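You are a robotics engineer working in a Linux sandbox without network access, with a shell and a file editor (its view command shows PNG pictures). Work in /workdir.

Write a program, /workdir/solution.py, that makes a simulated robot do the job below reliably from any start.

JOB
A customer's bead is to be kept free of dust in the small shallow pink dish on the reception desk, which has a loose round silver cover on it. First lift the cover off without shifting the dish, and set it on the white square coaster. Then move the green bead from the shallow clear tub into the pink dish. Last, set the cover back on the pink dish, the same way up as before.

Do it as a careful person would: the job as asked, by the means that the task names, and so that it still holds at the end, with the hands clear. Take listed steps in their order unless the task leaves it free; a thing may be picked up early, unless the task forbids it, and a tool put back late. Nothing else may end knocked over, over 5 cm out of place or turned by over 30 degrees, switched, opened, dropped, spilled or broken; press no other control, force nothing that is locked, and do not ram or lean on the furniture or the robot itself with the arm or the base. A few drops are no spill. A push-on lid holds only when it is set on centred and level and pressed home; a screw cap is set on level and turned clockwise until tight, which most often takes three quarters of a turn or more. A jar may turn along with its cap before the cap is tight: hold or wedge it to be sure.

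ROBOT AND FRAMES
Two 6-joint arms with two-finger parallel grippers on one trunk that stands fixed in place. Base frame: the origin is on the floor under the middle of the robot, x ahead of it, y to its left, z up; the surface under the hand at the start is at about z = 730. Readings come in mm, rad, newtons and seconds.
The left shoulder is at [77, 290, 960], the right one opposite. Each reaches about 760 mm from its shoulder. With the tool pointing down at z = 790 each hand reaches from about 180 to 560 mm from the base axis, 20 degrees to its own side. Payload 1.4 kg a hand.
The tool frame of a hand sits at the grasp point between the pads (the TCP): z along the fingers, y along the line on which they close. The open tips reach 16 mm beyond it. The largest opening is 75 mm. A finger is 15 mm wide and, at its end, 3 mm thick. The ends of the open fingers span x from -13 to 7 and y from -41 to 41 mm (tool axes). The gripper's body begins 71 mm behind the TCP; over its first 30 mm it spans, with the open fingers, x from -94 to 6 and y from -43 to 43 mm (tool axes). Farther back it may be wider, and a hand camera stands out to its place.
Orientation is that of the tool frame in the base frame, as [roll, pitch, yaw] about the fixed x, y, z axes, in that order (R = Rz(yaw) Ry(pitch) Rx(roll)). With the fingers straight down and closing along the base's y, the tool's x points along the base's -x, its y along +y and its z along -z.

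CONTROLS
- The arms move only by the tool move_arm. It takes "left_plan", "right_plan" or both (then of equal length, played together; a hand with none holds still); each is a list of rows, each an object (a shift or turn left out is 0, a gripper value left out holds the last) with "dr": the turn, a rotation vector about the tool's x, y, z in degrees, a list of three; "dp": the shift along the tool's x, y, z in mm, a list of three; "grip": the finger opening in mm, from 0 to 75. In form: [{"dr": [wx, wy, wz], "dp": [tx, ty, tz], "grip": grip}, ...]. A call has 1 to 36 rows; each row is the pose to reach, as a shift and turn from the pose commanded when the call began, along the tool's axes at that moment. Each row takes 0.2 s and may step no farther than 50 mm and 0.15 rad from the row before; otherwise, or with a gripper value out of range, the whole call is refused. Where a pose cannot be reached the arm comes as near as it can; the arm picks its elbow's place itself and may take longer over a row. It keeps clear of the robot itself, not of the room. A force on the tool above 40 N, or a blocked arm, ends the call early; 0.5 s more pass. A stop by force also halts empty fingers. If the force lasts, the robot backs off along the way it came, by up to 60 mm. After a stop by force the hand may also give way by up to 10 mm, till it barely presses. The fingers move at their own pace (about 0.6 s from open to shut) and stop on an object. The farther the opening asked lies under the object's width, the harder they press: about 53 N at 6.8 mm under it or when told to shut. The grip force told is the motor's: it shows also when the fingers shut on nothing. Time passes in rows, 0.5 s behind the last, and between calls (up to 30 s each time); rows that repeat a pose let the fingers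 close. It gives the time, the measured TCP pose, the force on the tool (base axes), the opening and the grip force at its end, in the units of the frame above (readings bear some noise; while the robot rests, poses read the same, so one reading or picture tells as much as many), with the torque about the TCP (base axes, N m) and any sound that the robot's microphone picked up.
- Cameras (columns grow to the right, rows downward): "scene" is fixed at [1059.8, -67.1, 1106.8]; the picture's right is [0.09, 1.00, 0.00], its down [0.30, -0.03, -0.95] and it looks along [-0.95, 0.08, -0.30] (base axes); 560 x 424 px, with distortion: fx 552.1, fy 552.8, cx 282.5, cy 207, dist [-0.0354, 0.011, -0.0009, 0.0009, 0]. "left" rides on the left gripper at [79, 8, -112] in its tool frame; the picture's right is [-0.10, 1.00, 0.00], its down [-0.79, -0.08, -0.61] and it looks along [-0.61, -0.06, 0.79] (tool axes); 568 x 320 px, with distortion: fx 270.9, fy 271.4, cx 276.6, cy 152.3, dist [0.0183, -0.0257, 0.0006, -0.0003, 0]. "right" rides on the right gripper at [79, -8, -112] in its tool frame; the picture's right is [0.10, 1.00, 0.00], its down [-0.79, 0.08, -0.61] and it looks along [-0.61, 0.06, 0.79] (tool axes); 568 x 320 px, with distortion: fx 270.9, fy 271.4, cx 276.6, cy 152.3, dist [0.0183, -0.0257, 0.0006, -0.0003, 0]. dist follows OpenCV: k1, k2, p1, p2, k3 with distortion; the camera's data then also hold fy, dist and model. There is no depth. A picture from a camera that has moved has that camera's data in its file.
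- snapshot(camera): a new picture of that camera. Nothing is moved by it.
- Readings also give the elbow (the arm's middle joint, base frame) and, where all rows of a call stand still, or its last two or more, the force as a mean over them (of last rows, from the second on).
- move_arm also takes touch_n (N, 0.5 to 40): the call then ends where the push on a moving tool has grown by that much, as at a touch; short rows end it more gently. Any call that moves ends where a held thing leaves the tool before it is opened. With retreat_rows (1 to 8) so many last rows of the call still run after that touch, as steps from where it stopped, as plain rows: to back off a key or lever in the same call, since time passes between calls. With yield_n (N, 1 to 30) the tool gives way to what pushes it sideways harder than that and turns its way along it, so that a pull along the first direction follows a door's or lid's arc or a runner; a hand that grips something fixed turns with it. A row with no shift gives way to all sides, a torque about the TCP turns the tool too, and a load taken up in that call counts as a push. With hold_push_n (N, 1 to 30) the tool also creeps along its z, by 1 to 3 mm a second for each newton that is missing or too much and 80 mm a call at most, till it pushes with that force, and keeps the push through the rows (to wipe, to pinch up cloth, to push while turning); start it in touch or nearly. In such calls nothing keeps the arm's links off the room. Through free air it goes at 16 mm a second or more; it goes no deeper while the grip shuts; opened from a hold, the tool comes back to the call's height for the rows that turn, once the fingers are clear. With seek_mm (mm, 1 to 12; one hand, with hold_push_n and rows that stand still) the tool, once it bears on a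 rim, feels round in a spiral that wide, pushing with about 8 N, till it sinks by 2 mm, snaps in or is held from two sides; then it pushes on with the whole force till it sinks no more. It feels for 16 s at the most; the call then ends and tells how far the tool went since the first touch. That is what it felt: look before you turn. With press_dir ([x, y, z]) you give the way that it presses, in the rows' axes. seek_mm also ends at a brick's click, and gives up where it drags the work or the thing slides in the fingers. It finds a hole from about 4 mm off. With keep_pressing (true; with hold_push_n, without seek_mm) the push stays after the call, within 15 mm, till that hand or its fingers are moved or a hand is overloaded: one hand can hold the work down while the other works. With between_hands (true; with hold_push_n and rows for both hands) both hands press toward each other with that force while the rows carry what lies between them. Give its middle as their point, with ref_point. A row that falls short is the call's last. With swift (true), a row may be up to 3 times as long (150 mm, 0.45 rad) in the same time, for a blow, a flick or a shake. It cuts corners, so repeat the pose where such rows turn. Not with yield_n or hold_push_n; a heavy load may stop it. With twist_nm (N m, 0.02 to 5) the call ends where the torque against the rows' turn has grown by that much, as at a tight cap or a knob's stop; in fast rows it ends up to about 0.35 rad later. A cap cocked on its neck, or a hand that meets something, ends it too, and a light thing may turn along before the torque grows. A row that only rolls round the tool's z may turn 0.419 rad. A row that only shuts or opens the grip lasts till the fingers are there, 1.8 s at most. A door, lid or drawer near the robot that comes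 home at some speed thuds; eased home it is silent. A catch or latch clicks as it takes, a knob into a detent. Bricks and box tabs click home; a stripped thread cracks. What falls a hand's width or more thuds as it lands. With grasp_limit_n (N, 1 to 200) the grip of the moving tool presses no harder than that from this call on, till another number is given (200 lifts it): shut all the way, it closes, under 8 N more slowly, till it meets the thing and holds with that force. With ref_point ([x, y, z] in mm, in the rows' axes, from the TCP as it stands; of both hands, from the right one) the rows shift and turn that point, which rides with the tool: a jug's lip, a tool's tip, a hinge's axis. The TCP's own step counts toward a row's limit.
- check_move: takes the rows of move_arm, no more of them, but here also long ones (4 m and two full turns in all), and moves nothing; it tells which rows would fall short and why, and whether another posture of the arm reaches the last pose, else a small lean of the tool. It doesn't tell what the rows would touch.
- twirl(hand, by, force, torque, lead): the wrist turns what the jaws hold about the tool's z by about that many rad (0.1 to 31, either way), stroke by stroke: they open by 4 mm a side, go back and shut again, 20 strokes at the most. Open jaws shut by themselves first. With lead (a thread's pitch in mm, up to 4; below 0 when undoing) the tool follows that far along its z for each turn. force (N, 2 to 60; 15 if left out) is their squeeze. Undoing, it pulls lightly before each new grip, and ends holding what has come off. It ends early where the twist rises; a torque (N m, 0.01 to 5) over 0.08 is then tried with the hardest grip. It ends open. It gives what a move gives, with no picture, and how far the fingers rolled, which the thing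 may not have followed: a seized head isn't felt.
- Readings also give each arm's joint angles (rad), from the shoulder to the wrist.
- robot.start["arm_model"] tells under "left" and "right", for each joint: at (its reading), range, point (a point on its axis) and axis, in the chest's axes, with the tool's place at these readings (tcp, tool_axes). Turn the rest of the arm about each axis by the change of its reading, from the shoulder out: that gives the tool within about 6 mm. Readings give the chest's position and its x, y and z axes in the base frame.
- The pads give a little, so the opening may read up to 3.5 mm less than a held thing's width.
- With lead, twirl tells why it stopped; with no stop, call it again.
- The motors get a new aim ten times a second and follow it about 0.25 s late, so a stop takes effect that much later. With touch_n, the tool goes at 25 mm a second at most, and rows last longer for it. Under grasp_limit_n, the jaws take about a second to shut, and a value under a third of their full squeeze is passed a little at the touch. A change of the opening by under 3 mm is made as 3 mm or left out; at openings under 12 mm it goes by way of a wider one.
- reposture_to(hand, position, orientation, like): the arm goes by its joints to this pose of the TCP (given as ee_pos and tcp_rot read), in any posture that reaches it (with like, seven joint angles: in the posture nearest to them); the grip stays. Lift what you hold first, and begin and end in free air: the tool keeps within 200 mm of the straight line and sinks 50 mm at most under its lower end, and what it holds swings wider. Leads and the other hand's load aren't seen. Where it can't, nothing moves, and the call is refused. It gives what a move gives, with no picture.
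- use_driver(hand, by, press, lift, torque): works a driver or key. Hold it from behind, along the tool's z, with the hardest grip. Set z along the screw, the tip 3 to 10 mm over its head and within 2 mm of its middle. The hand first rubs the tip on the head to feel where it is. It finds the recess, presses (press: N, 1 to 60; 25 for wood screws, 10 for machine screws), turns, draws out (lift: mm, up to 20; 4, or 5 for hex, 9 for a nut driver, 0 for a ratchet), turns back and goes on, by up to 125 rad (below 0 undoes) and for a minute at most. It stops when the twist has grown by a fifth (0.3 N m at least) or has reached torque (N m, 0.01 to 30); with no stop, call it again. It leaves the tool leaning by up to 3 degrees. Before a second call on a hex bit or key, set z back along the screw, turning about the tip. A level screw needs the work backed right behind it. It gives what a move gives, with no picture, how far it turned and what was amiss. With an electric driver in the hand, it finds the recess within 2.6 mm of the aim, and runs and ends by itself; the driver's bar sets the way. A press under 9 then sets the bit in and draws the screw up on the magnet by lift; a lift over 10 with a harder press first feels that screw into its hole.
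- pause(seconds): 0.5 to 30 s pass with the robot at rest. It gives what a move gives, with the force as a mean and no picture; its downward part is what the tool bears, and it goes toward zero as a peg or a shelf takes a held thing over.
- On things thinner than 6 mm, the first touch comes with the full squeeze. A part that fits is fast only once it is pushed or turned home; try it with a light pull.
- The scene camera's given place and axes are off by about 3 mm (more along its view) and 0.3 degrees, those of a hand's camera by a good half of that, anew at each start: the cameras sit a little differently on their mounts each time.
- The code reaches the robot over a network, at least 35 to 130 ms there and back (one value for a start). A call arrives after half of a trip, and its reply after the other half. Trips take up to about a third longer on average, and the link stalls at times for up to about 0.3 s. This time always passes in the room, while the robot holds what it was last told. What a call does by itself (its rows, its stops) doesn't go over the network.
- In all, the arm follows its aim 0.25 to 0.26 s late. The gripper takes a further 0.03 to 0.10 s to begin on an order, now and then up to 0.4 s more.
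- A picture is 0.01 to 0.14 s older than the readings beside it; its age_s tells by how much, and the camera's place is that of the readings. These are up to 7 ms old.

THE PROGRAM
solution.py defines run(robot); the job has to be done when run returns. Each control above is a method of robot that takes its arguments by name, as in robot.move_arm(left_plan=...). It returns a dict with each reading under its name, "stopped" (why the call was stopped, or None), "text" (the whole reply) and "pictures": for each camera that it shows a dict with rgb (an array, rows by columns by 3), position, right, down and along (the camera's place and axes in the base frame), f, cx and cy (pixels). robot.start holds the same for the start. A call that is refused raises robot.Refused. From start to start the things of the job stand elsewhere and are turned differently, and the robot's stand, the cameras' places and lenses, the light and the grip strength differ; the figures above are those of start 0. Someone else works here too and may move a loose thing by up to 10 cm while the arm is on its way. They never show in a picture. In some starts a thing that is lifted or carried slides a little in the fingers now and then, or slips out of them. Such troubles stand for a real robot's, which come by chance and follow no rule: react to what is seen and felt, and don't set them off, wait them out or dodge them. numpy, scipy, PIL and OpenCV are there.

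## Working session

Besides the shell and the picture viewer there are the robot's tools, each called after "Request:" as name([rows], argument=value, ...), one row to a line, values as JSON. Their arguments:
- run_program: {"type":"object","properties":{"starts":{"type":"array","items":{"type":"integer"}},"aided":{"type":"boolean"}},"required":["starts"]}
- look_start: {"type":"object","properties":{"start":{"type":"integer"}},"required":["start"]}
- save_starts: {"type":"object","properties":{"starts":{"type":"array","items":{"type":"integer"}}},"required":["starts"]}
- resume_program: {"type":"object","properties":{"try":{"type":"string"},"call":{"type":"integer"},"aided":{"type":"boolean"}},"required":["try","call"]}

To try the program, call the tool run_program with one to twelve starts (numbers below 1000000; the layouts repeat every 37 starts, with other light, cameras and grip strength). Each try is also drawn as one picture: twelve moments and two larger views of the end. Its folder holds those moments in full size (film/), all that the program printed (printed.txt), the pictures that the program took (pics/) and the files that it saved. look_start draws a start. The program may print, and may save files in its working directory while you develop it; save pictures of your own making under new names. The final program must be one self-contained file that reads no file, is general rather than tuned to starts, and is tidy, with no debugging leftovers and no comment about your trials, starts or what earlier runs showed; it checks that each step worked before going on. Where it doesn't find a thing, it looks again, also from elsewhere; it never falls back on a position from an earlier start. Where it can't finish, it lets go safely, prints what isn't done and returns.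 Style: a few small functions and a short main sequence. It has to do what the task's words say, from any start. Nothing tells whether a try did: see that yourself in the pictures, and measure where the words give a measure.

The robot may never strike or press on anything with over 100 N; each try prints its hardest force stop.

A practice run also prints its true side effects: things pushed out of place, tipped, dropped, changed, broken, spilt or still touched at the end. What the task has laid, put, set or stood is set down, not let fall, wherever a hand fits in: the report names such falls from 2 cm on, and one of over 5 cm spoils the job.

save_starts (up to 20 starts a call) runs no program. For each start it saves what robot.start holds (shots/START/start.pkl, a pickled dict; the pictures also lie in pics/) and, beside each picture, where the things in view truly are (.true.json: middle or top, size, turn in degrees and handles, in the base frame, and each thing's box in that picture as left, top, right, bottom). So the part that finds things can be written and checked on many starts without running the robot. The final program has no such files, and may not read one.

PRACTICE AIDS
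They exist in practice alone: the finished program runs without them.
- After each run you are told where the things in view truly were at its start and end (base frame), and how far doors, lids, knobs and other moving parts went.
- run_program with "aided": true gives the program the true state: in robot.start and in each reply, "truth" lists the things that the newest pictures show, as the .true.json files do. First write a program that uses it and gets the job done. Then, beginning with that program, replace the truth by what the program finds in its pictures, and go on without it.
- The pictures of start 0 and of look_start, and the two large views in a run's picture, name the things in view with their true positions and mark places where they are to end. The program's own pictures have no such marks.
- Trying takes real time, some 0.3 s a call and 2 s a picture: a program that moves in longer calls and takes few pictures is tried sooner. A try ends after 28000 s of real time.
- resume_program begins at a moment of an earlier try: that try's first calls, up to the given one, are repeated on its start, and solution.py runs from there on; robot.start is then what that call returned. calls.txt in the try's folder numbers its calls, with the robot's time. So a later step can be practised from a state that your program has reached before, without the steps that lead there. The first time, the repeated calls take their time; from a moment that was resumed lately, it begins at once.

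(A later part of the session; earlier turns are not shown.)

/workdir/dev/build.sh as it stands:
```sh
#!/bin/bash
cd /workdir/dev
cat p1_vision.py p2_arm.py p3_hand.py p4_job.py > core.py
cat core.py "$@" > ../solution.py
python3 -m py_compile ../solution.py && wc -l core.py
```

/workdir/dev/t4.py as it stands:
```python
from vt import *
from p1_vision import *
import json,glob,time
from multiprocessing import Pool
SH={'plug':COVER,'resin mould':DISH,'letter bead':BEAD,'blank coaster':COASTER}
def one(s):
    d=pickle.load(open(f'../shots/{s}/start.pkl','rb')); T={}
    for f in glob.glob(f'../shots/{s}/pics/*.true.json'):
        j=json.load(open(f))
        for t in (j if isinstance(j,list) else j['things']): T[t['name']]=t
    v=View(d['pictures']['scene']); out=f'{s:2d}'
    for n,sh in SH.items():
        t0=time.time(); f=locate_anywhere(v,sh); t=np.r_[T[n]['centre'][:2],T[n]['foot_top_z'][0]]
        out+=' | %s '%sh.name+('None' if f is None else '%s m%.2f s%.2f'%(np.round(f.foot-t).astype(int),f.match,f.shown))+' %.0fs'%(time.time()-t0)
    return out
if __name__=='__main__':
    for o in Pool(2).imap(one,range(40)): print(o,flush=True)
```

```bash
cd /workdir/dev; ./build.sh p9_debug.py; time python3 t4.py
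```

```text
801 core.py
 0 | cover [ 6 -1  1] m0.76 s0.80 1s | dish None 1s | bead [-1  0  0] m0.92 s1.00 1s | coaster [-1  0 -2] m1.00 s1.00 4s
 1 | cover [ 7 -3  0] m0.78 s0.81 1s | dish None 1s | bead [ 6 -2  0] m0.88 s1.00 1s | coaster [ 7 -4  0] m1.00 s1.00 5s
 2 | cover [1 1 1] m0.80 s0.79 1s | dish None 0s | bead [1 2 1] m0.92 s1.00 1s | coaster [-4 -1 -1] m0.88 s1.00 3s
 3 | cover [-1 -5  0] m0.86 s0.78 1s | dish None 0s | bead [ 1 -5  1] m0.79 s1.00 1s | coaster [-1 -5  0] m1.00 s1.00 4s
 4 | cover [ 4 -2  2] m0.80 s0.79 1s | dish None 0s | bead [ 1 -3  1] m0.88 s1.00 1s | coaster [-2 -3  0] m1.00 s1.00 3s
 5 | cover [2 2 0] m0.76 s0.79 1s | dish None 0s | bead [-1  2  0] m0.83 s1.00 1s | coaster [2 3 0] m1.00 s1.00 3s
 6 | cover [4 2 0] m0.78 s0.79 1s | dish None 1s | bead [2 3 1] m0.96 s1.00 1s | coaster [-3  2 -1] m1.00 s1.00 4s
 7 | cover [4 0 0] m0.78 s0.81 1s | dish None 1s | bead [1 0 0] m0.96 s1.00 1s | coaster [-1  1  0] m1.00 s1.00 4s
 8 | cover [ 0 -1  1] m0.77 s0.80 1s | dish None 0s | bead [-2  0  1] m0.88 s1.00 1s | coaster [-3  0 -1] m1.00 s1.00 4s
 9 | cover [2 1 0] m0.71 s0.81 1s | dish None 1s | bead [1 0 1] m0.96 s1.00 1s | coaster [13 -3  3] m0.99 s1.00 4s
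10 | cover [10  5  0] m0.80 s0.79 1s | dish None 0s | bead [9 7 1] m0.88 s1.00 1s | coaster [ 3  4 -4] m1.00 s1.00 3s
11 | cover [-1 -9 -1] m0.59 s0.80 1s | dish None 1s | bead [ 6 -2  1] m1.00 s1.00 1s | coaster [ 7 -2  2] m1.00 s1.00 4s
12 | cover [ 5 -4  0] m0.83 s0.79 1s | dish None 1s | bead [-1 -6  0] m0.83 s1.00 1s | coaster [ 3 -4  0] m0.94 s1.00 4s
13 | cover [-19   5 -15] m0.73 s0.80 1s | dish None 1s | bead [ 2 -1  1] m0.79 s1.00 1s | coaster [-1 -1  0] m1.00 s1.00 4s
14 | cover [-1 -3  0] m0.61 s0.79 1s | dish None 1s | bead [ 2 -1  1] m0.92 s1.00 1s | coaster [5 3 1] m0.99 s1.00 4s
15 | cover [4 3 2] m0.72 s0.79 1s | dish None 0s | bead [0 2 2] m0.83 s1.00 1s | coaster [7 1 1] m0.99 s1.00 3s
16 | cover [-13  -8 -15] m0.81 s0.79 1s | dish None 1s | bead [11 -2  1] m0.83 s1.00 1s | coaster [ 3 -4 -1] m1.00 s1.00 4s
17 | cover [-5  0  1] m0.77 s0.80 1s | dish None 1s | bead [-11  -2   1] m0.96 s1.00 1s | coaster [-3  1  0] m1.00 s1.00 4s
18 | cover None 1s | dish None 0s | bead [3 5 1] m1.00 s1.00 1s | coaster [ 0 -2 -1] m1.00 s1.00 3s
19 | cover [ 1 -2  1] m0.77 s0.80 1s | dish None 1s | bead [-5 -3  0] m0.79 s1.00 1s | coaster [-2  0  0] m1.00 s1.00 4s
20 | cover [-5  0  1] m0.77 s0.78 1s | dish None 1s | bead [-6 -2  1] m0.96 s1.00 1s | coaster [0 2 1] m1.00 s1.00 4s
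21 | cover [-22   5 -15] m0.75 s0.82 1s | dish None 1s | bead [-6  0  0] m0.83 s1.00 1s | coaster [-4  1 -1] m1.00 s1.00 4s
22 | cover None 1s | dish None 0s | bead [2 6 1] m1.00 s1.00 1s | coaster [-3  0 -2] m1.00 s1.00 4s
23 | cover [-16  -8 -17] m0.72 s0.82 1s | dish None 0s | bead [6 1 1] m1.00 s1.00 1s | coaster [ 2 -1  0] m0.83 s1.00 4s
24 | cover [ 2 -1  2] m0.71 s0.77 1s | dish None 0s | bead [-3 -1  1] m0.96 s1.00 1s | coaster [-1 -1  0] m0.92 s1.00 3s
25 | cover [4 1 1] m0.71 s0.81 1s | dish None 0s | bead [2 1 1] m0.88 s1.00 1s | coaster [ 6 -1  2] m0.99 s1.00 3s
26 | cover [3 4 1] m0.77 s0.82 1s | dish None 1s | bead [1 3 1] m0.83 s1.00 1s | coaster [ 2  5 -1] m1.00 s1.00 4s
27 | cover [ 2 -1  2] m0.81 s0.78 1s | dish None 1s | bead [ 1 -2  2] m0.96 s1.00 1s | coaster [ 1 -2  1] m1.00 s1.00 4s
28 | cover [ 8 -1  1] m0.78 s0.80 1s | dish None 0s | bead [ 5 -1  1] m0.88 s1.00 1s | coaster [ 3 -1  0] m1.00 s1.00 3s
29 | cover [8 2 1] m0.77 s0.79 1s | dish None 1s | bead [5 3 2] m0.92 s1.00 1s | coaster [ 1  2 -1] m1.00 s1.00 4s
30 | cover [-3 -3  1] m0.83 s0.79 1s | dish None 1s | bead [-5 -3  1] m0.92 s1.00 1s | coaster [-7 -3 -2] m1.00 s1.00 4s
31 | cover [-11 -23 -17] m0.62 s0.80 1s | dish None 0s | bead [-4  4  1] m1.00 s1.00 1s | coaster [-3  0  0] m0.97 s1.00 4s
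32 | cover [ 3  4 -2] m0.76 s0.96 1s | dish None 0s | bead [6 6 1] m1.00 s1.00 1s | coaster [-3  6 -4] m1.00 s1.00 3s
33 | cover None 1s | dish None 1s | bead None 1s | coaster [ 5 -3  1] m1.00 s1.00 4s
34 | cover [-11  -5 -17] m0.66 s0.97 1s | dish None 1s | bead [1 0 1] m0.96 s1.00 1s | coaster [3 3 0] m1.00 s1.00 4s
35 | cover [ 6 -3  2] m0.71 s0.79 1s | dish None 0s | bead [ 1 -2  1] m0.92 s1.00 1s | coaster [ 0 -2  0] m1.00 s1.00 3s
36 | cover [-4  2  0] m0.76 s0.78 1s | dish None 1s | bead [-4  1  0] m0.88 s1.00 1s | coaster [0 2 1] m1.00 s1.00 4s
37 | cover [ 0 -2  0] m0.77 s0.79 1s | dish None 1s | bead [ 1 -1  1] m0.96 s1.00 1s | coaster [-7 -5 -1] m0.81 s1.00 4s
38 | cover [-4 -1  2] m0.77 s0.78 1s | dish None 1s | bead [-11  -3   1] m0.88 s1.00 1s | coaster [ 0 -3  2] m0.86 s1.00 4s
39 | cover [6 0 2] m0.74 s0.79 1s | dish None 1s | bead [ 1 -1  1] m0.92 s1.00 1s | coaster [ 5 -1  1] m1.00 s1.00 4s
real	2m8.363s
user	4m8.743s
sys	0m1.744s
```

Request:
run_program(starts=[9,13,18,27,33,102], aided=true)

```text
start 9: the program ran to its end; ended at 247 s after 130 calls; force stops 0; side effects: none; picture: runs/014_start9/film.png
truly, at the start (base frame, mm): plug middle [550.0, -10.0, 766.0], turned -90.0 degrees; blank coaster middle [565.0, 134.0, 732.0], turned 37.0 degrees; letter bead middle [590.0, -180.0, 742.0], turned -90.0 degrees; resin mould middle [550.0, -10.0, 741.0], turned -90.0 degrees; lidded tub middle [594.0, -184.0, 749.0], turned -90.0 degrees; price stand middle [620.0, -323.0, 880.0], turned -178.0 degrees; lid middle [759.0, -234.0, 993.0], turned -90.0 degrees; water bottle middle [759.0, -234.0, 864.0], turned -90.0 degrees
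truly, at the end (base frame, mm): plug middle [553.0, -11.0, 766.0], turned -87.0 degrees; blank coaster middle [565.0, 136.0, 732.0], turned 37.0 degrees; resin mould middle [550.0, -10.0, 741.0], turned -89.0 degrees; price stand middle [620.0, -323.0, 880.0], turned -178.0 degrees; lidded tub middle [594.0, -184.0, 749.0], turned -90.0 degrees; craft case lid middle [598.0, 469.0, 791.0], turned to -0.0 degrees (shut 0.0, open 115.0); craft case middle [598.0, 469.0, 755.0], turned -58.0 degrees
truly, parts that move: craft case lid turns from 0 (shut) to 115 (open) degrees: -0 at the start, -0 to -0 on the way, -0 at the end
While setting the cover on the coaster: the left arm was stopped (stopped in row 11 (left hand): the held thing left the tool; the commanded pose is now the measured one).
Done: the bead lies in the dish and the cover is back on it.

start 13: the program ran to its end; ended at 308 s after 166 calls; force stops 0; side effects: none; picture: runs/014_start13/film.png
truly, at the start (base frame, mm): plug middle [500.0, 40.0, 766.0], turned -90.0 degrees; blank coaster middle [415.0, 175.0, 732.0], turned -86.0 degrees; letter bead middle [540.0, -130.0, 742.0], turned -90.0 degrees; resin mould middle [500.0, 40.0, 741.0], turned -90.0 degrees; lidded tub middle [544.0, -134.0, 749.0], turned -90.0 degrees; price stand middle [570.0, -273.0, 880.0], turned -178.0 degrees; lid middle [709.0, -184.0, 993.0], turned -90.0 degrees; drink flask lid middle [762.0, 257.0, 878.0], turned -90.0 degrees; water bottle middle [709.0, -184.0, 864.0], turned -90.0 degrees; craft case lid middle [548.0, 519.0, 791.0], turned to -0.0 degrees (shut 0.0, open 115.0); drink flask middle [762.0, 257.0, 793.0], turned -90.0 degrees
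truly, at the end (base frame, mm): plug middle [502.0, 39.0, 766.0], turned -109.0 degrees; blank coaster middle [415.0, 176.0, 732.0], turned -86.0 degrees; resin mould middle [500.0, 40.0, 741.0], turned -90.0 degrees; price stand middle [570.0, -273.0, 880.0], turned -178.0 degrees; lidded tub middle [544.0, -134.0, 749.0], turned -90.0 degrees; craft case lid middle [548.0, 519.0, 791.0], turned to -0.0 degrees (shut 0.0, open 115.0); craft case middle [548.0, 519.0, 755.0], turned -58.0 degrees; lid middle [709.0, -184.0, 993.0], turned -90.0 degrees; water bottle middle [709.0, -184.0, 864.0], turned -90.0 degrees
truly, parts that move: craft case lid turns from 0 (shut) to 115 (open) degrees: -0 at the start, -0 to -0 on the way, -0 at the end
While setting the cover back on the dish: the left arm was stopped (stopped in row 11 (left hand): the held thing left the tool; the commanded pose is now the measured one).
While setting the cover back on the dish: the left arm was stopped (stopped in row 13 (left hand): the held thing left the tool; the commanded pose is now the measured one).
Done: the bead lies in the dish and the cover is back on it.

start 18: the program ran to its end; ended at 171 s after 94 calls; force stops 0; side effects: none; picture: runs/014_start18/film.png
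truly, at the start (base frame, mm): plug middle [450.0, -10.0, 766.0], turned -90.0 degrees; blank coaster middle [318.0, 105.0, 732.0], turned -156.0 degrees; letter bead middle [490.0, -180.0, 742.0], turned -90.0 degrees; resin mould middle [450.0, -10.0, 741.0], turned -90.0 degrees; lidded tub middle [494.0, -183.0, 749.0], turned -90.0 degrees; price stand middle [520.0, -323.0, 880.0], turned -178.0 degrees; block frame middle [350.0, -486.0, 1120.0], turned -98.0 degrees; drink flask lid middle [712.0, 208.0, 878.0], turned -90.0 degrees; drink flask middle [712.0, 208.0, 793.0], turned -90.0 degrees; craft case lid middle [498.0, 470.0, 791.0], turned to -0.0 degrees (shut 0.0, open 115.0)
truly, at the end (base frame, mm): plug middle [450.0, -11.0, 766.0], turned -58.0 degrees; blank coaster middle [318.0, 105.0, 732.0], turned -156.0 degrees; resin mould middle [450.0, -10.0, 741.0], turned -90.0 degrees; price stand middle [520.0, -323.0, 880.0], turned -178.0 degrees; lidded tub middle [494.0, -183.0, 749.0], turned -90.0 degrees; block frame middle [350.0, -486.0, 1120.0], turned -98.0 degrees; craft case lid middle [498.0, 470.0, 791.0], turned to -0.0 degrees (shut 0.0, open 115.0); craft case middle [498.0, 470.0, 755.0], turned -58.0 degrees; water bottle middle [659.0, -234.0, 864.0], turned -90.0 degrees; drink flask lid middle [712.0, 208.0, 878.0], turned -90.0 degrees
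truly, parts that move: craft case lid turns from 0 (shut) to 115 (open) degrees: -0 at the start, -0 to -0 on the way, -0 at the end
Done: the bead lies in the dish and the cover is back on it.

start 27: the program ran to its end; ended at 173 s after 91 calls; force stops 0; side effects: none; picture: runs/014_start27/film.png
truly, at the start (base frame, mm): plug middle [450.0, -60.0, 766.0], turned -90.0 degrees; blank coaster middle [552.0, -16.0, 732.0], turned 171.0 degrees; letter bead middle [490.0, -230.0, 742.0], turned -90.0 degrees; resin mould middle [450.0, -60.0, 741.0], turned -90.0 degrees; lidded tub middle [494.0, -234.0, 749.0], turned -90.0 degrees; price stand middle [520.0, -373.0, 880.0], turned -178.0 degrees; lid middle [659.0, -284.0, 993.0], turned -90.0 degrees; craft case lid middle [498.0, 419.0, 791.0], turned to -0.0 degrees (shut 0.0, open 115.0); block frame middle [350.0, -537.0, 1120.0], turned -98.0 degrees; drink flask lid middle [712.0, 157.0, 878.0], turned -90.0 degrees; water bottle middle [659.0, -284.0, 864.0], turned -90.0 degrees; craft case middle [498.0, 419.0, 755.0], turned -58.0 degrees; drink flask middle [712.0, 157.0, 793.0], turned -90.0 degrees
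truly, at the end (base frame, mm): plug middle [451.0, -60.0, 766.0], turned -94.0 degrees; blank coaster middle [552.0, -16.0, 732.0], turned 171.0 degrees; letter bead middle [451.0, -58.0, 742.0], turned -62.0 degrees; resin mould middle [450.0, -60.0, 741.0], turned -90.0 degrees; price stand middle [520.0, -373.0, 880.0], turned -178.0 degrees; lidded tub middle [494.0, -234.0, 749.0], turned -90.0 degrees; craft case lid middle [498.0, 419.0, 791.0], turned to -0.0 degrees (shut 0.0, open 115.0); craft case middle [498.0, 419.0, 755.0], turned -58.0 degrees; block frame middle [350.0, -537.0, 1120.0], turned -98.0 degrees; lid middle [659.0, -284.0, 993.0], turned -90.0 degrees; water bottle middle [659.0, -284.0, 864.0], turned -90.0 degrees; drink flask lid middle [712.0, 157.0, 878.0], turned -90.0 degrees
truly, parts that move: craft case lid turns from 0 (shut) to 115 (open) degrees: -0 at the start, -0 to -0 on the way, -0 at the end
Done: the bead lies in the dish and the cover is back on it.

start 33: the program ran to its end; ended at 186 s after 106 calls; force stops 0; side effects: none; picture: runs/014_start33/film.png
truly, at the start (base frame, mm): plug middle [450.0, -10.0, 766.0], turned -90.0 degrees; blank coaster middle [362.0, 138.0, 732.0], turned 92.0 degrees; letter bead middle [490.0, -180.0, 742.0], turned -90.0 degrees; resin mould middle [450.0, -10.0, 741.0], turned -90.0 degrees; lidded tub middle [494.0, -184.0, 749.0], turned -90.0 degrees; price stand middle [520.0, -323.0, 880.0], turned -178.0 degrees; drink flask lid middle [712.0, 207.0, 878.0], turned -90.0 degrees; craft case lid middle [498.0, 469.0, 791.0], turned to -0.0 degrees (shut 0.0, open 115.0); lid middle [659.0, -234.0, 993.0], turned -90.0 degrees; drink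 flask middle [712.0, 207.0, 793.0], turned -90.0 degrees; block frame middle [350.0, -487.0, 1120.0], turned -98.0 degrees; water bottle middle [659.0, -234.0, 864.0], turned -90.0 degrees; craft case middle [498.0, 469.0, 755.0], turned -58.0 degrees; mobile phone middle [686.0, -83.0, 734.0], turned 10.0 degrees
truly, at the end (base frame, mm): plug middle [450.0, -10.0, 766.0], turned -92.0 degrees; blank coaster middle [363.0, 139.0, 732.0], turned 92.0 degrees; resin mould middle [450.0, -10.0, 741.0], turned -90.0 degrees; price stand middle [520.0, -323.0, 880.0], turned -178.0 degrees; lidded tub middle [494.0, -184.0, 749.0], turned -90.0 degrees; block frame middle [350.0, -487.0, 1120.0], turned -98.0 degrees; craft case lid middle [498.0, 469.0, 791.0], turned to -0.0 degrees (shut 0.0, open 115.0); craft case middle [498.0, 469.0, 755.0], turned -58.0 degrees; lid middle [659.0, -234.0, 993.0], turned -90.0 degrees; water bottle middle [659.0, -234.0, 864.0], turned -90.0 degrees; drink flask lid middle [712.0, 207.0, 878.0], turned -90.0 degrees
truly, parts that move: craft case lid turns from 0 (shut) to 115 (open) degrees: -0 at the start, -0 to -0 on the way, -0 at the end
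Done: the bead lies in the dish and the cover is back on it.

start 102: the program ran to its end; ended at 185 s after 100 calls; force stops 0; side effects: none; picture: runs/014_start102/film.png
truly, at the start (base frame, mm): plug middle [450.0, -60.0, 766.0], turned -90.0 degrees; blank coaster middle [407.0, 101.0, 732.0], turned -116.0 degrees; letter bead middle [490.0, -230.0, 742.0], turned -90.0 degrees; resin mould middle [450.0, -60.0, 741.0], turned -90.0 degrees; lidded tub middle [494.0, -234.0, 749.0], turned -90.0 degrees; price stand middle [520.0, -373.0, 880.0], turned -178.0 degrees; craft case lid middle [498.0, 419.0, 791.0], turned to -0.0 degrees (shut 0.0, open 115.0); block frame middle [350.0, -537.0, 1120.0], turned -98.0 degrees; drink flask lid middle [712.0, 157.0, 878.0], turned -90.0 degrees; craft case middle [498.0, 419.0, 755.0], turned -58.0 degrees; water bottle middle [659.0, -284.0, 864.0], turned -90.0 degrees; drink flask middle [712.0, 157.0, 793.0], turned -90.0 degrees
truly, at the end (base frame, mm): plug middle [450.0, -60.0, 766.0], turned -91.0 degrees; blank coaster middle [407.0, 102.0, 732.0], turned -116.0 degrees; resin mould middle [450.0, -60.0, 741.0], turned -90.0 degrees; price stand middle [520.0, -373.0, 880.0], turned -178.0 degrees; lidded tub middle [494.0, -234.0, 749.0], turned -90.0 degrees; craft case lid middle [498.0, 419.0, 791.0], turned to -0.0 degrees (shut 0.0, open 115.0); craft case middle [498.0, 419.0, 755.0], turned -58.0 degrees; block frame middle [350.0, -537.0, 1120.0], turned -98.0 degrees; water bottle middle [659.0, -284.0, 864.0], turned -90.0 degrees; drink flask lid middle [712.0, 157.0, 878.0], turned -90.0 degrees
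truly, parts that move: craft case lid turns from 0 (shut) to 115 (open) degrees: -0 at the start, -0 to -0 on the way, -0 at the end
Done: the bead lies in the dish and the cover is back on it.
```

```bash
cd /workdir/runs; cat 014_start13/debug.txt | cut -c1-190
```

```text
mount left [-3.7  0.8  2.2]
mount right [ 2.   0.2 -1. ]
  #0 rise [361.8 161.5 934.1] 75.2
  #1 rise [ 318.5 -102.9  970.5] 75.2
  #3 snapshot scene
    coaster: [414.2 173.9 730.1] spin [-0.   0.   3.9] lean [-0.1  0. ] m1.00 s1.00  err [-0.8 -1.1  0.1]
  #4 snapshot scene
    cover: [482.4  44.7 737.1] spin [ 0.   0.7 34.1] lean [0.1 0.3] m0.72 s0.81  err [-17.6   4.7 -14.9]
  plan left pitch 18 z [ 2.5 -1.6 -9.5] y [ 5.2  8.6 -0.1]
  #6 snapshot left
    coaster: [417.  170.1 732.9] spin [ 0.  -0.   1.8] lean [ 2.  -2.5] m1.00 s0.94  err [ 2.  -4.9  2.9]
    cover: none (r24)
    covers False
  #8 snapshot left
    cover: [501.4  30.4 756.3] spin [-0.3 -0.   0.5] lean [ 1.3 -3.1] m0.79 s0.89  err [ 1.4 -9.6  4.3]
  plan left pitch 18 z [ 2.6 -1.7 -9.5] y [ 5.2  8.5 -0. ]
  #9 grip 40 -> 40.0 [440.2  70.4 829.8]
     creep [-0.2  0.2 -0.3]
  #10 settle miss [-1.1 -0.5  0.7]
  #11 snapshot left
    cover: [501.1  31.  758.1] spin [-0.7 -0.4 -6.7] lean [ 1.3 -3. ] m0.83 s0.95 handle-pinch [ -1.5   0.2 -19.5] err [ 1.1 -9.   6.1]
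  #12 settle miss [ 0.7  0.7 -0.5]
  #13 snapshot left
    cover: [500.9  30.1 758.3] spin [-0.4 -0.2  0.9] lean [ 1.5 -2.9] m0.78 s0.75 handle-pinch [ 0.5 -0.4 -0.3] err [ 0.9 -9.9  6.3]
  #14 grip 0 -> 19.6 [500.9  31.6 780.6]
     creep [ 0.6  0.9 -0. ]
  #15 rise [498.6  33.6 796.2] 19.6
  #16 settle miss [ 1.3 -0.8  0.9]
  #17 settle miss [ 0.6 -0.7  2.2]
      truth cover [500.  40. 752. -90.   0. 766.] -> [415. 177. 753. -86.   0. 767.]
  #18 snapshot left
    cover: [416.9 171.9 756.5] spin [-0.2  0.   4.9] lean [ 1.9 -2.6] m0.97 s0.69 handle-pinch [ 0.5 -0.2 -0.6] err [ 1.9 -5.1  3.5]
    coaster: [417.2 170.3 733.9] spin [-0.  -0.   1.7] lean [ 1.7 -2.8] m1.00 s0.54  err [ 2.2 -4.7  3.9]
  #18 settle miss [ 0.2 -1.4  3.4]
  #19 snapshot left
    cover: [416.9 171.9 756.4] spin [-0.3  0.   6.6] lean [ 2.  -2.6] m0.96 s0.69 handle-pinch [ 0.5 -0.2 -0.6] err [ 1.9 -5.1  3.4]
    coaster: [417.2 170.3 733.9] spin [-0.  -0.   1.7] lean [ 1.7 -2.7] m1.00 s0.54  err [ 2.2 -4.7  3.9]
  #19 settle miss [ 0.2 -1.4  3.5]
  #20 snapshot left
    cover: [416.9 171.9 756.4] spin [-0.3 -0.   0.3] lean [ 2.  -2.6] m0.96 s0.69 handle-pinch [ 0.5 -0.2 -0.6] err [ 1.9 -5.1  3.4]
    coaster: [417.2 170.3 733.9] spin [-0.  -0.   1.7] lean [ 1.7 -2.7] m1.00 s0.54  err [ 2.2 -4.7  3.9]
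  #21 settle miss [ 1.2 -0.3  1.3]
      truth cover [415. 177. 753. -86.   0. 767.] -> [414. 175. 736. -86.   0. 750.]
  #22 snapshot left
    cover: [415.8 170.6 740.2] spin [-0.5  0.3  2.3] lean [ 2.  -2.5] m0.91 s0.69 handle-pinch [ 0.5 -0.3 -0.5] err [ 1.8 -4.4  4.2]
    coaster: [416.8 170.4 734.1] spin [-0.  -0.   1.7] lean [ 1.8 -2.7] m1.00 s0.71  err [ 1.8 -4.6  4.1]
  #23 down [ 1.  -0.3 -2.2] miss [ 1.2 -0.9  0.2]
  #24 grip 40 -> 39.6 [415.4 171.9 760.3]
     creep [0.2 0.2 0. ]
  #25 rise [416.8 172.8 789.6] 39.6
      truth cover [414. 175. 736. -86.   0. 750.] -> [414. 176. 734. -86.   0. 747.]
  #28 snapshot left
    cover: [415.1 172.  737. ] spin [-0.3 -0.5 19.4] lean [ 1.9 -2.6] m0.83 s0.97  err [ 1.1 -4.   3. ]
    coaster: [417.3 170.4 732.9] spin [-0.  -0.   1.7] lean [ 2.  -2.5] m1.00 s0.97  err [ 2.3 -4.6  2.9]
    covers True
  #28 rise [372.4 186.8 832.1] 74.8
  #29 rise [ 290.5 -250.2  930.9] 75.2
STEP setting the cover on the coaster True
  #30 snapshot scene
    dish: [490.   42.1 727.7] spin [-0.  -0.  -4.8] lean [-0.1 -0.2] m1.00 s1.00  err [-10.    2.1  -2.3]
  #31 snapshot scene
    bead: [ 542.  -131.1  734.9] spin [ 0.   0.  -8.2] lean [0.  0.1] m0.83 s1.00  err [ 2.  -1.1  0.9]
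  plan right pitch 21 z [ 3.5 -0.5 -9.3] y [1.4 9.9 0. ]
  #33 snapshot right
    dish: [502.   47.2 732.2] spin [ 0.  -0.   1.1] lean [ 0.4 -0.7] m1.00 s1.00  err [2.  7.2 2.2]
    dish: [502.   47.3 732.3] spin [ 0.  -0.  -4.4] lean [ 0.4 -0.6] m1.00 s1.00  err [2.  7.3 2.3]
    holds_bead False
  #35 snapshot right
    bead: [ 539.4 -127.1  738.1] spin [-0.  -0.   3.7] lean [ 0.2 -1. ] m1.00 s1.00  err [-0.6  2.9  4.1]
  plan right pitch 24 z [ 4.1  0.3 -9.1] y [-0.6 10.  -0. ]
  #36 grip 27 -> 27.2 [ 494.3 -148.   828.2]
     creep [-0.4 -0.1  0.1]
  #37 settle miss [-0.6 -0.2  0.6]
  #38 snapshot right
    bead: [ 536.8 -128.5  741.4] spin [-0.  -0.   1.1] lean [-0.2 -0.8] m0.97 s1.00 handle-pinch [ -3.2  -1.6 -35.2] err [-3.2  1.5  7.4]
  #39 settle miss [0.3 0.2 1.8]
  #40 snapshot right
    bead: [ 537.  -128.8  741.3] spin [-0.  -0.   1.4] lean [-0.  -0.8] m1.00 s1.00 handle-pinch [  0.4  -0.  -37.4] err [-3.   1.2  7.3]
  #42 settle miss [-0.7 -0.3 -0.3]
  #43 snapshot right
    bead: [ 538.5 -128.2  738.8] spin [-0.  -0.   2.2] lean [ 0.2 -0.8] m0.87 s1.00 handle-pinch [ 0.8  0.2 -2.7] err [-1.5  1.8  4.8]
  #44 settle miss [-0.5  0.5  0.9]
  #45 snapshot right
    bead: [ 540.4 -128.7  738.4] spin [-0.  -0.   3.1] lean [ 0.1 -0.8] m0.79 s1.00 handle-pinch [1.3 0.1 0.5] err [0.4 1.3 4.4]
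  #46 grip 0 -> 15.2 [ 538.9 -128.4  748.7]
     creep [-0.2  0.4 -0.2]
  #47 rise [ 537.6 -129.8  786. ] 15.2
  #48 settle miss [-0.8  0.7 -0.3]
  #48 settle miss [-0.8  0.7 -2.3]
      truth bead [ 540. -130.  734.  -90.    0.  742.] -> [502.  43. 771. -54.   1. 779.]
  #49 snapshot right
    bead: [503.2  47.4 776.7] spin [ 0.3  0.2 37.8] lean [ 0.4 -0.7] m0.72 s0.46 handle-pinch [ 1.9  1.5 -1.1] err [1.2 4.4 5.7]
    dish: [502.3  44.6 734.2] spin [ 0.  -0.   1.8] lean [ 0.4 -0.7] m1.00 s0.87  err [2.3 4.6 4.2]
  #50 settle miss [1.8 0.8 0.1]
      truth bead [502.  43. 771. -54.   1. 779.] -> [500.  40. 735. -54.   1. 743.]
  #51 snapshot right
    bead: [501.5  44.6 741.3] spin [ 0.1  0.5 38.9] lean [ 0.4 -0.7] m0.59 s0.44 handle-pinch [ 2.3  1.7 -0.8] err [1.5 4.6 6.3]
    dish: [501.7  44.9 734.9] spin [ 0.  -0.   3.8] lean [ 0.6 -1. ] m1.00 s0.74  err [1.7 4.9 4.9]
  #52 down [ 1.5  0.9 -3.3] miss [ 0.5 -0.2 -2.2]
  #53 grip 27 -> 27.2 [500.2  44.2 752. ]
     creep [-0.1  0.2  0. ]
  #54 rise [500.1  44.1 786.7] 27.2
      truth bead [500.  40. 735. -54.   1. 743.] -> [501.  41. 734. -54.   0. 742.]
  #57 snapshot right
    dish: [501.5  46.7 733.1] spin [ 0.  -0.   3.1] lean [ 0.4 -0.6] m1.00 s1.00  err [1.5 6.7 3.1]
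    holds_bead True
  #57 rise [290.3 250.4 931.6] 74.8
  #57 rise [462.8  14.3 829. ] 74.8
STEP moving the bead into the dish True
  #59 snapshot scene
    dish: [490.8  41.8 727.9] spin [-0.  -0.  -0.7] lean [-0.1 -0.2] m1.00 s1.00  err [-9.2  1.8 -2.1]
  #60 snapshot scene
    cover: [424.1 168.9 735.3] spin [ 1.6  2.4 29.8] lean [0.1 0.2] m0.67 s0.79  err [10.1 -7.1  1.3]
  plan left pitch 15 z [ 2.5 -0.9 -9.7] y [ 3.4  9.4 -0. ]
  #62 snapshot left
    dish: [501.7  29.9 734.4] spin [-0.   0.   0.4] lean [ 1.3 -2.9] m1.00 s1.00  err [  1.7 -10.1   4.4]
    holds_bead True
    cover: none (r24)
    covers False
  #64 snapshot left
    cover: [414.2 173.  737.9] spin [ 0.3 -0.6 -5.6] lean [ 1.9 -2.7] m0.88 s0.98  err [ 0.2 -3.   3.9]
  plan left pitch 19 z [ 3.  -1.  -9.5] y [3.4 9.4 0.1]
  #65 grip 40 -> 40.0 [378.9 185.3 831.8]
     creep [-0.1 -0.2  0. ]
  #66 settle miss [-0.3  0.2  0.7]
  #67 snapshot left
    cover: [415.6 171.2 737.4] spin [ 0.1 -0.5 -6.4] lean [ 1.8 -2.5] m0.81 s0.97 handle-pinch [  1.5  -1.4 -30.3] err [ 1.6 -4.8  3.4]
  #68 settle miss [-0.4 -0.4 -0.2]
  #69 snapshot left
    cover: [416.3 172.1 737.7] spin [-0.  -0.5 -1.9] lean [ 1.8 -2.6] m0.79 s0.76 handle-pinch [0.3 0.6 0. ] err [ 2.3 -3.9  3.7]
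  #70 grip 0 -> 19.2 [415.6 171.  759.3]
     creep [-0.2 -0.5 -0.3]
   REPLY t: 131.7 ; left_ee_pos: [412.0, 171.9, 793.2] ; left_tcp_rot: [3.088, 0.361, 2.779] ; left_wrist_force: [0.2, 0.6, 0.2] ; left_torque: [-0.01, 0.02, 0.0] ; left_opening: 0.0 ; left_
>>> While setting the cover back on the dish: the left arm was stopped (stopped in row 11 (left hand): the held thing left the tool; the commanded pose is now the measured one).
  #72 grip 0 -> 0.0 [417.3 170.5 784.7]
     creep [0.1 0.  0.1]
  #73 grip 40 -> 40.0 [417.2 170.4 784.6]
     creep [-0.1 -0.1 -0.1]
  #74 rise [417.8 170.9 806.9] 40.0
  #74 rise [417.8 170.9 806.9] 40.0
  #75 rise [ 290.5 -250.3  932.8] 74.8
STEP setting the cover back on the dish False
  #76 snapshot scene
    coaster: [414.5 173.3 730. ] spin [-0.   0.   3.9] lean [-0.1  0. ] m0.96 s1.00  err [-0.5 -0.7 -0. ]
  #77 snapshot scene
    cover: [421.4 170.1 734.9] spin [ 1.5  2.1 33.9] lean [0.1 0.2] m0.68 s0.79  err [ 8.4 -5.9  0.9]
  plan left pitch 15 z [ 2.5 -0.9 -9.6] y [ 3.4  9.4 -0. ]
  #80 snapshot left
    coaster: [416.7 169.5 733. ] spin [ 0.  -0.   1.7] lean [ 2.  -2.5] m1.00 s0.98  err [ 1.7 -4.5  3. ]
    cover: [413.8 172.  737.1] spin [  0.1  -0.7 -13. ] lean [ 1.9 -2.7] m0.82 s0.97  err [ 0.8 -4.   3.1]
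    coaster: [416.7 169.6 733. ] spin [ 0.  -0.   1.7] lean [ 2.  -2.6] m1.00 s0.98  err [ 1.7 -4.4  3. ]
    covers True
  #80 rise [369.7 190.  833. ] 75.2
  #81 rise [ 290.5 -250.3  932.8] 74.8
STEP setting the cover on the coaster True
  #82 snapshot scene
    dish: [490.3  42.  727.8] spin [-0.  -0.  -6.3] lean [-0.1 -0.2] m1.00 s1.00  err [-9.7  2.  -2.2]
  #83 snapshot scene
    bead: none (r60)
    bead: none (r60)
  #85 snapshot left
    bead: [509.1  27.  736.3] spin [ 0.  -0.  39.6] lean [ 1.6 -2.6] m1.00 s1.00  err [  8.1 -14.    2.3]
  plan left pitch 18 z [ 2.  -2.4 -9.5] y [7.7 6.4 0. ]
  #88 snapshot left
    dish: [501.9  29.6 734.1] spin [ 0.   0.  -0.6] lean [ 1.4 -3. ] m1.00 s1.00  err [  1.9 -10.4   4.1]
    dish: [501.9  29.5 734.3] spin [ 0.   0.  -1.2] lean [ 1.5 -2.9] m1.00 s1.00  err [  1.9 -10.5   4.3]
    holds_bead True
  #88 rise [448.4  66.9 832.4] 75.2
  #89 rise [ 290.5 -250.3  932.8] 74.8
STEP moving the bead into the dish True
  #90 snapshot scene
    dish: [490.7  41.9 727.9] spin [-0.  -0.  -7.5] lean [-0.1 -0.2] m1.00 s1.00  err [-9.3  1.9 -2.1]
  #91 snapshot scene
    cover: [422. 170. 735.] spin [ 1.6  2.1 25.4] lean [0.1 0.2] m0.67 s0.79  err [ 9. -6.  1.]
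  plan left pitch 15 z [ 2.5 -0.9 -9.6] y [3.4 9.4 0. ]
  #93 snapshot left
    dish: [501.9  29.9 734.3] spin [-0.   0.  -1.4] lean [ 1.3 -2.7] m1.00 s1.00  err [  1.9 -10.1   4.3]
    holds_bead True
    cover: none (r24)
    covers False
  #95 snapshot left
    cover: [415.1 172.9 737.2] spin [  0.1  -0.6 -19. ] lean [ 1.9 -2.5] m0.80 s0.97  err [ 2.1 -3.1  3.2]
  plan left pitch 19 z [ 3.  -1.  -9.5] y [3.4 9.4 0. ]
  #96 grip 40 -> 40.0 [375.7 186.3 831.3]
     creep [-0.1  0.  -0.1]
  #97 settle miss [-0.3 -1.4 -0.5]
  #98 snapshot left
    cover: [415.3 172.4 736.8] spin [ -0.1  -0.4 -18.7] lean [ 1.8 -2.4] m0.82 s0.97 handle-pinch [  0.3  -2.  -32. ] err [ 2.3 -3.6  2.8]
  #99 settle miss [-0.4  0.2 -0.2]
  #100 snapshot left
    cover: [415.2 172.3 737.5] spin [ -0.   -0.5 -18.8] lean [ 1.8 -2.5] m0.83 s0.97 handle-pinch [ -0.2   0.1 -30.7] err [ 2.2 -3.7  3.5]
  #103 settle miss [0.1 0.  0.5]
  #104 snapshot left
    cover: [414.6 171.3 737.2] spin [  0.1  -0.5 -21.2] lean [ 1.8 -2.5] m0.81 s0.75 handle-pinch [-0.6 -1.   0.2] err [ 1.6 -4.7  3.2]
  #105 settle miss [-0.5 -0.   0.1]
  #106 snapshot left
    cover: [414.9 171.3 737.2] spin [  0.1  -0.6 -20.2] lean [ 1.8 -2.5] m0.85 s0.77 handle-pinch [-0.2 -0.1  0.1] err [ 1.9 -4.7  3.2]
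  #107 grip 0 -> 19.2 [414.9 171.2 759.1]
     creep [ 0.  -0.1  0. ]
   REPLY t: 195.3 ; left_ee_pos: [411.0, 173.2, 797.4] ; left_tcp_rot: [3.107, 0.351, 2.789] ; left_wrist_force: [-1.2, 0.5, -0.4] ; left_torque: [0.02, -0.02, -0.01] ; left_opening: 0.0 ; l
>>> While setting the cover back on the dish: the left arm was stopped (stopped in row 13 (left hand): the held thing left the tool; the commanded pose is now the measured one).
  #109 grip 0 -> 0.0 [416.1 171.7 788.8]
     creep [0.  0.  0.1]
  #110 grip 40 -> 40.0 [416.2 172.  788.7]
     creep [ 0.1  0.3 -0.1]
  #111 rise [415.5 171.1 810.2] 40.0
  #111 rise [415.5 171.1 810.2] 40.0
  #112 rise [ 290.5 -250.3  932.8] 74.8
STEP setting the cover back on the dish False
      truth cover [413. 176. 734. -93.   0. 747.] -> [411. 176. 734. -90.   0. 747.]
  #114 snapshot left
    coaster: [419.5 167.4 734.7] spin [-0.   0.   2.2] lean [ 1.2 -2.7] m1.00 s0.61  err [ 4.5 -6.6  4.7]
  #117 snapshot left
    cover: [413.5 169.3 738.7] spin [-0.2 -0.4  3.2] lean [ 1.2 -3. ] m0.72 s0.87  err [ 2.5 -6.7  4.7]
  plan left pitch 18 z [ 3.  -1.1 -9.5] y [3.5 9.4 0. ]
  #121 snapshot left
    coaster: [416.8 169.1 733. ] spin [ 0.  -0.   1.6] lean [ 2.  -2.5] m1.00 s0.96  err [ 1.8 -4.9  3. ]
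    cover: [412.2 171.7 736.9] spin [ 0.1 -0.6 -3.9] lean [ 1.8 -2.6] m0.81 s0.98  err [ 1.2 -4.3  2.9]
    coaster: [416.8 169.1 732.9] spin [ 0.  -0.   1.6] lean [ 2.  -2.6] m1.00 s0.96  err [ 1.8 -4.9  2.9]
    covers True
  #121 rise [375.4 183.5 831.8] 75.2
  #122 rise [ 290.5 -250.3  932.8] 74.8
STEP setting the cover on the coaster True
  #124 snapshot left
    dish: [506.9  27.4 732. ] spin [-0.  -0.  -4.4] lean [ 1.5 -2.5] m1.00 s1.00  err [  6.9 -12.6   2. ]
  #127 snapshot left
    bead: [509.5  27.2 736.2] spin [ 0.  -0.  40.7] lean [ 1.7 -2.6] m1.00 s1.00  err [  8.5 -13.8   2.2]
  plan left pitch 18 z [ 2.  -2.3 -9.5] y [7.6 6.5 0. ]
  #130 snapshot left
    dish: [502.7  31.3 734.5] spin [-0.   0.   0.4] lean [ 1.4 -2.7] m1.00 s1.00  err [ 2.7 -8.7  4.5]
    dish: [502.8  31.3 734.6] spin [-0.   0.   1.2] lean [ 1.4 -2.6] m1.00 s1.00  err [ 2.8 -8.7  4.6]
    holds_bead True
  #130 rise [467.7  53.7 832.4] 75.2
  #131 rise [ 290.5 -250.3  932.8] 74.8
STEP moving the bead into the dish True
  #133 snapshot left
    dish: [507.8  28.1 733.5] spin [-0.   0.  -7.7] lean [ 1.5 -2.2] m1.00 s1.00  err [  7.8 -11.9   3.5]
  #136 snapshot left
    cover: [414.3 170.4 738.6] spin [-0.2 -0.4 -4.2] lean [ 1.3 -2.8] m0.76 s0.87  err [ 3.3 -5.6  4.6]
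  plan left pitch 18 z [ 3.  -1.1 -9.5] y [ 3.4  9.4 -0. ]
  #139 snapshot left
    dish: [501.8  30.4 734.9] spin [-0.  -0.  -2.3] lean [ 1.3 -2.8] m1.00 s1.00  err [ 1.8 -9.6  4.9]
    holds_bead True
    cover: none (r24)
    covers False
  #141 snapshot left
    cover: [412.5 172.  737.1] spin [-0.  -0.5 21.5] lean [ 1.8 -2.5] m0.81 s0.97  err [ 1.5 -4.   3.1]
  plan left pitch 18 z [ 3.  -1.  -9.5] y [3.4 9.4 0. ]
  #142 grip 40 -> 40.0 [368.7 187.3 830.9]
     creep [0.2 0.4 0.1]
  #143 settle miss [-0.4 -0.2 -0.3]
  #144 snapshot left
    cover: [413.2 172.1 737.6] spin [ 0.  -0.5 22.6] lean [ 1.8 -2.5] m0.79 s0.97 handle-pinch [  0.7  -0.1 -31.6] err [ 2.2 -3.9  3.6]
  #145 settle miss [ 0.4 -0.9  0.5]
  #146 snapshot left
    cover: [412.9 172.2 737.4] spin [-0.1 -0.6 20.2] lean [ 1.8 -2.5] m0.84 s0.76 handle-pinch [-0.  -0.8  0.2] err [ 1.9 -3.8  3.4]
  #147 grip 0 -> 19.2 [412.5 173.4 759. ]
     creep [-0.2  0.4 -0.1]
  #148 rise [412.5 175.2 800. ] 19.2
  #149 settle miss [ 1.  -0.7  0.8]
  #149 settle miss [ 1.1 -0.9 -1.2]
      truth cover [411. 176. 734. -90.   0. 747.] -> [ 500.   41.  774. -109.    1.  789.]
      truth coaster [415. 174. 730. -86.   0. 732.] -> [415. 176. 730. -86.   0. 732.]
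  #150 snapshot left
    cover: [501.2  32.2 780.3] spin [ 0.4  0.3 -6.8] lean [ 1.4 -2.7] m0.87 s0.69 handle-pinch [ 0.4 -0.6  0.5] err [ 1.2 -8.8  6.3]
    dish: [502.3  30.8 735.4] spin [ 0.  -0.  -0.7] lean [ 1.4 -2.9] m1.00 s0.51  err [ 2.3 -9.2  5.4]
  #153 settle miss [-0.2 -1.2 -0.2]
      truth cover [ 500.   41.  774. -109.    1.  789.] -> [ 501.   40.  753. -109.    1.  767.]
  #154 snapshot left
    cover: [502.6  31.8 758.8] spin [-0.2 -0.  -8.6] lean [ 1.2 -2.9] m0.78 s0.69 handle-pinch [ 0.5 -0.7 -1.7] err [ 1.6 -8.2  5.8]
    dish: [502.5  31.5 735.8] spin [ 0.  -0.   0.9] lean [ 1.3 -2.8] m1.00 s0.35  err [ 2.5 -8.5  5.8]
  #158 settle miss [ 0.8 -1.   2.7]
      truth cover [ 501.   40.  753. -109.    1.  767.] -> [ 499.   41.  753. -109.    1.  767.]
  #159 snapshot left
    cover: [501.6  32.3 758.5] spin [-0.3 -0.1 -8.2] lean [ 1.2 -2.8] m0.78 s0.69 handle-pinch [ 0.6 -0.8 -1.8] err [ 2.6 -8.7  5.5]
    dish: [502.6  31.4 735.8] spin [ 0.  -0.  -1.9] lean [ 1.3 -2.9] m1.00 s0.32  err [ 2.6 -8.6  5.8]
  #160 down [ 1.  -0.8  0.8] miss [-1.3  0.7 -1.3]
  #161 grip 40 -> 40.0 [503.3  31.8 784.4]
     creep [0.  0.1 0. ]
  #162 rise [505.   32.2 802.6] 40.0
      truth cover [ 499.   41.  753. -109.    1.  767.] -> [ 502.   39.  752. -109.    0.  766.]
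  #165 snapshot left
    cover: [501.5  31.4 757.6] spin [-1.4 -1.1 15.1] lean [ 1.  -3.1] m0.80 s0.95  err [-0.5 -7.6  5.6]
    dish: [501.7  31.  735.6] spin [ 0.  -0.   0.7] lean [ 1.2 -2.8] m1.00 s0.33  err [ 1.7 -9.   5.6]
    covers True
    holds_bead False
  #165 rise [461.9  57.3 832.8] 75.2
  #166 rise [ 290.5 -250.3  932.8] 74.8
STEP setting the cover back on the dish True
>>> Done: the bead lies in the dish and the cover is back on it.
```

```bash
cd /workdir/runs; grep -l "left the tool" */printed.txt | while read f; do echo $f; grep -h "left the tool\|slipped" $f | cut -c1-170; done; echo; grep -n -B6 -A40 "left the tool" 014_start9/debug.txt | cut -c1-170 | head -90
```

```text
008_start13/printed.txt
While setting the cover back on the dish: the left arm was stopped (stopped in row 9 (left hand): the held thing left the tool; the commanded pose is now the measured one
008_start9/printed.txt
While setting the cover on the coaster: the left arm was stopped (stopped in row 14 (left hand): the held thing left the tool; the commanded pose is now the measured one)
While setting the cover back on the dish: the left arm was stopped (stopped in row 15 (left hand): the held thing left the tool; the commanded pose is now the measured on
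014_start13/printed.txt
While setting the cover back on the dish: the left arm was stopped (stopped in row 11 (left hand): the held thing left the tool; the commanded pose is now the measured on
While setting the cover back on the dish: the left arm was stopped (stopped in row 13 (left hand): the held thing left the tool; the commanded pose is now the measured on
014_start9/printed.txt
While setting the cover on the coaster: the left arm was stopped (stopped in row 11 (left hand): the held thing left the tool; the commanded pose is now the measured one)

26-  #19 snapshot left
27-    cover: [550.3 -18.5 760.9] spin [-1.  -0.5 11.1] lean [-2.8 -1.3] m0.71 s0.73 handle-pinch [-0.3 -0.3  0.1] err [ 0.3 -8.5  8.9]
28-  #20 grip 0 -> 20.1 [549.4 -17.5 780.2]
29-     creep [-1.   0.4 -2.6]
30-  #21 rise [545.9 -15.9 794.7] 19.7
31-   REPLY t: 45.7 ; left_ee_pos: [555.1, 107.8, 805.2] ; left_tcp_rot: [-3.124, 0.544, 2.815] ; left_wrist_force: [-1.5, 0.5, -1.6] ; left_torque: [-0.04, -0.05, 0.01] 
32:>>> While setting the cover on the coaster: the left arm was stopped (stopped in row 11 (left hand): the held thing left the tool; the commanded pose is now the measur
33-  #23 grip 0 -> 0.0 [561.3 104.9 797.3]
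34-     creep [-0.3 -0.5 -0.4]
35-  #24 grip 40 -> 40.1 [561.3 105.  797.2]
36-     creep [ 0.   0.1 -0.1]
37-  #25 rise [562.1 105.  819.1] 40.1
38-  #25 rise [562.1 105.  819.1] 40.1
39-  #26 rise [ 290.4 -249.4  931.3] 75.1
40-STEP setting the cover on the coaster False
41-      truth cover [550. -10. 752. -90.   0. 766.] -> [556.  93. 734. -83.   0. 747.]
42-  #27 snapshot scene
43-    coaster: [577.9 132.  732.5] spin [ 0.   0.  36.8] lean [0.1 0.3] m0.79 s1.00  err [12.9 -3.   2.5]
44-  #28 snapshot scene
45-    cover: [559.5  93.  734.3] spin [-1.1 -0.3 -3.2] lean [-0.  0.] m0.60 s0.80  err [3.5 0.  0.3]
46-  plan left pitch 22 z [ 3.4 -1.6 -9.3] y [ 3.8  9.2 -0.2]
47-  #31 snapshot left
48-    coaster: [567.1 130.7 733.6] spin [-0.   0.  37.1] lean [-2.3 -1.8] m0.77 s0.98  err [ 2.1 -4.3  3.6]
49-    cover: none (r24)
50-    covers False
51-  #33 snapshot left
52-    cover: [557.2  88.6 737.6] spin [-0.5 -0.4 -5.2] lean [-2.5 -1.7] m0.73 s0.95  err [ 1.2 -4.4  3.6]
53-  plan left pitch 22 z [ 3.4 -1.5 -9.3] y [ 3.9  9.2 -0.1]
54-  #34 grip 40 -> 40.1 [513.5 110.6 829.1]
55-     creep [ 0.2 -0.7  1.3]
56-  #36 settle miss [-0.2 -0.3  1.1]
57-  #37 snapshot left
58-    cover: [557.2  87.5 739.3] spin [-0.3 -0.4 -7.7] lean [-2.4 -1.5] m0.78 s0.91 handle-pinch [ -0.   -1.8 -27.2] err [ 1.2 -5.5  5.3]
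59-  #39 settle miss [1.  0.  0.9]
60-  #40 snapshot left
61-    cover: [557.4  88.1 739.3] spin [-0.4 -0.3 -8.5] lean [-2.4 -1.5] m0.81 s0.92 handle-pinch [  1.4   0.5 -29.1] err [ 1.4 -4.9  5.3]
62-  #42 settle miss [0.4 0.1 0.2]
63-  #43 snapshot left
64-    cover: [556.6  86.4 739.1] spin [-0.  -0.  -9.7] lean [-2.3 -1.5] m0.68 s0.75 handle-pinch [-0.3 -1.7 -0. ] err [ 0.6 -6.6  5.1]
65-  #45 settle miss [ 0.1 -0.2 -0.6]
66-  #46 snapshot left
67-    cover: [557.4  87.6 739.2] spin [-0.1  0.  -9.5] lean [-2.4 -1.5] m0.68 s0.76 handle-pinch [ 1.   1.1 -0.5] err [ 1.4 -5.4  5.2]
68-  #47 settle miss [ 0.2 -0.7 -0.3]
69-  #48 snapshot left
70-    cover: [557.3  88.1 739.3] spin [-0.   0.1 -8.1] lean [-2.4 -1.5] m0.71 s0.76 handle-pinch [ 0.1 -0.2 -0.2] err [ 1.3 -4.9  5.3]
71-  #49 grip 0 -> 19.7 [556.   87.9 761.1]
72-     creep [-1.2 -0.5 -0.4]
```

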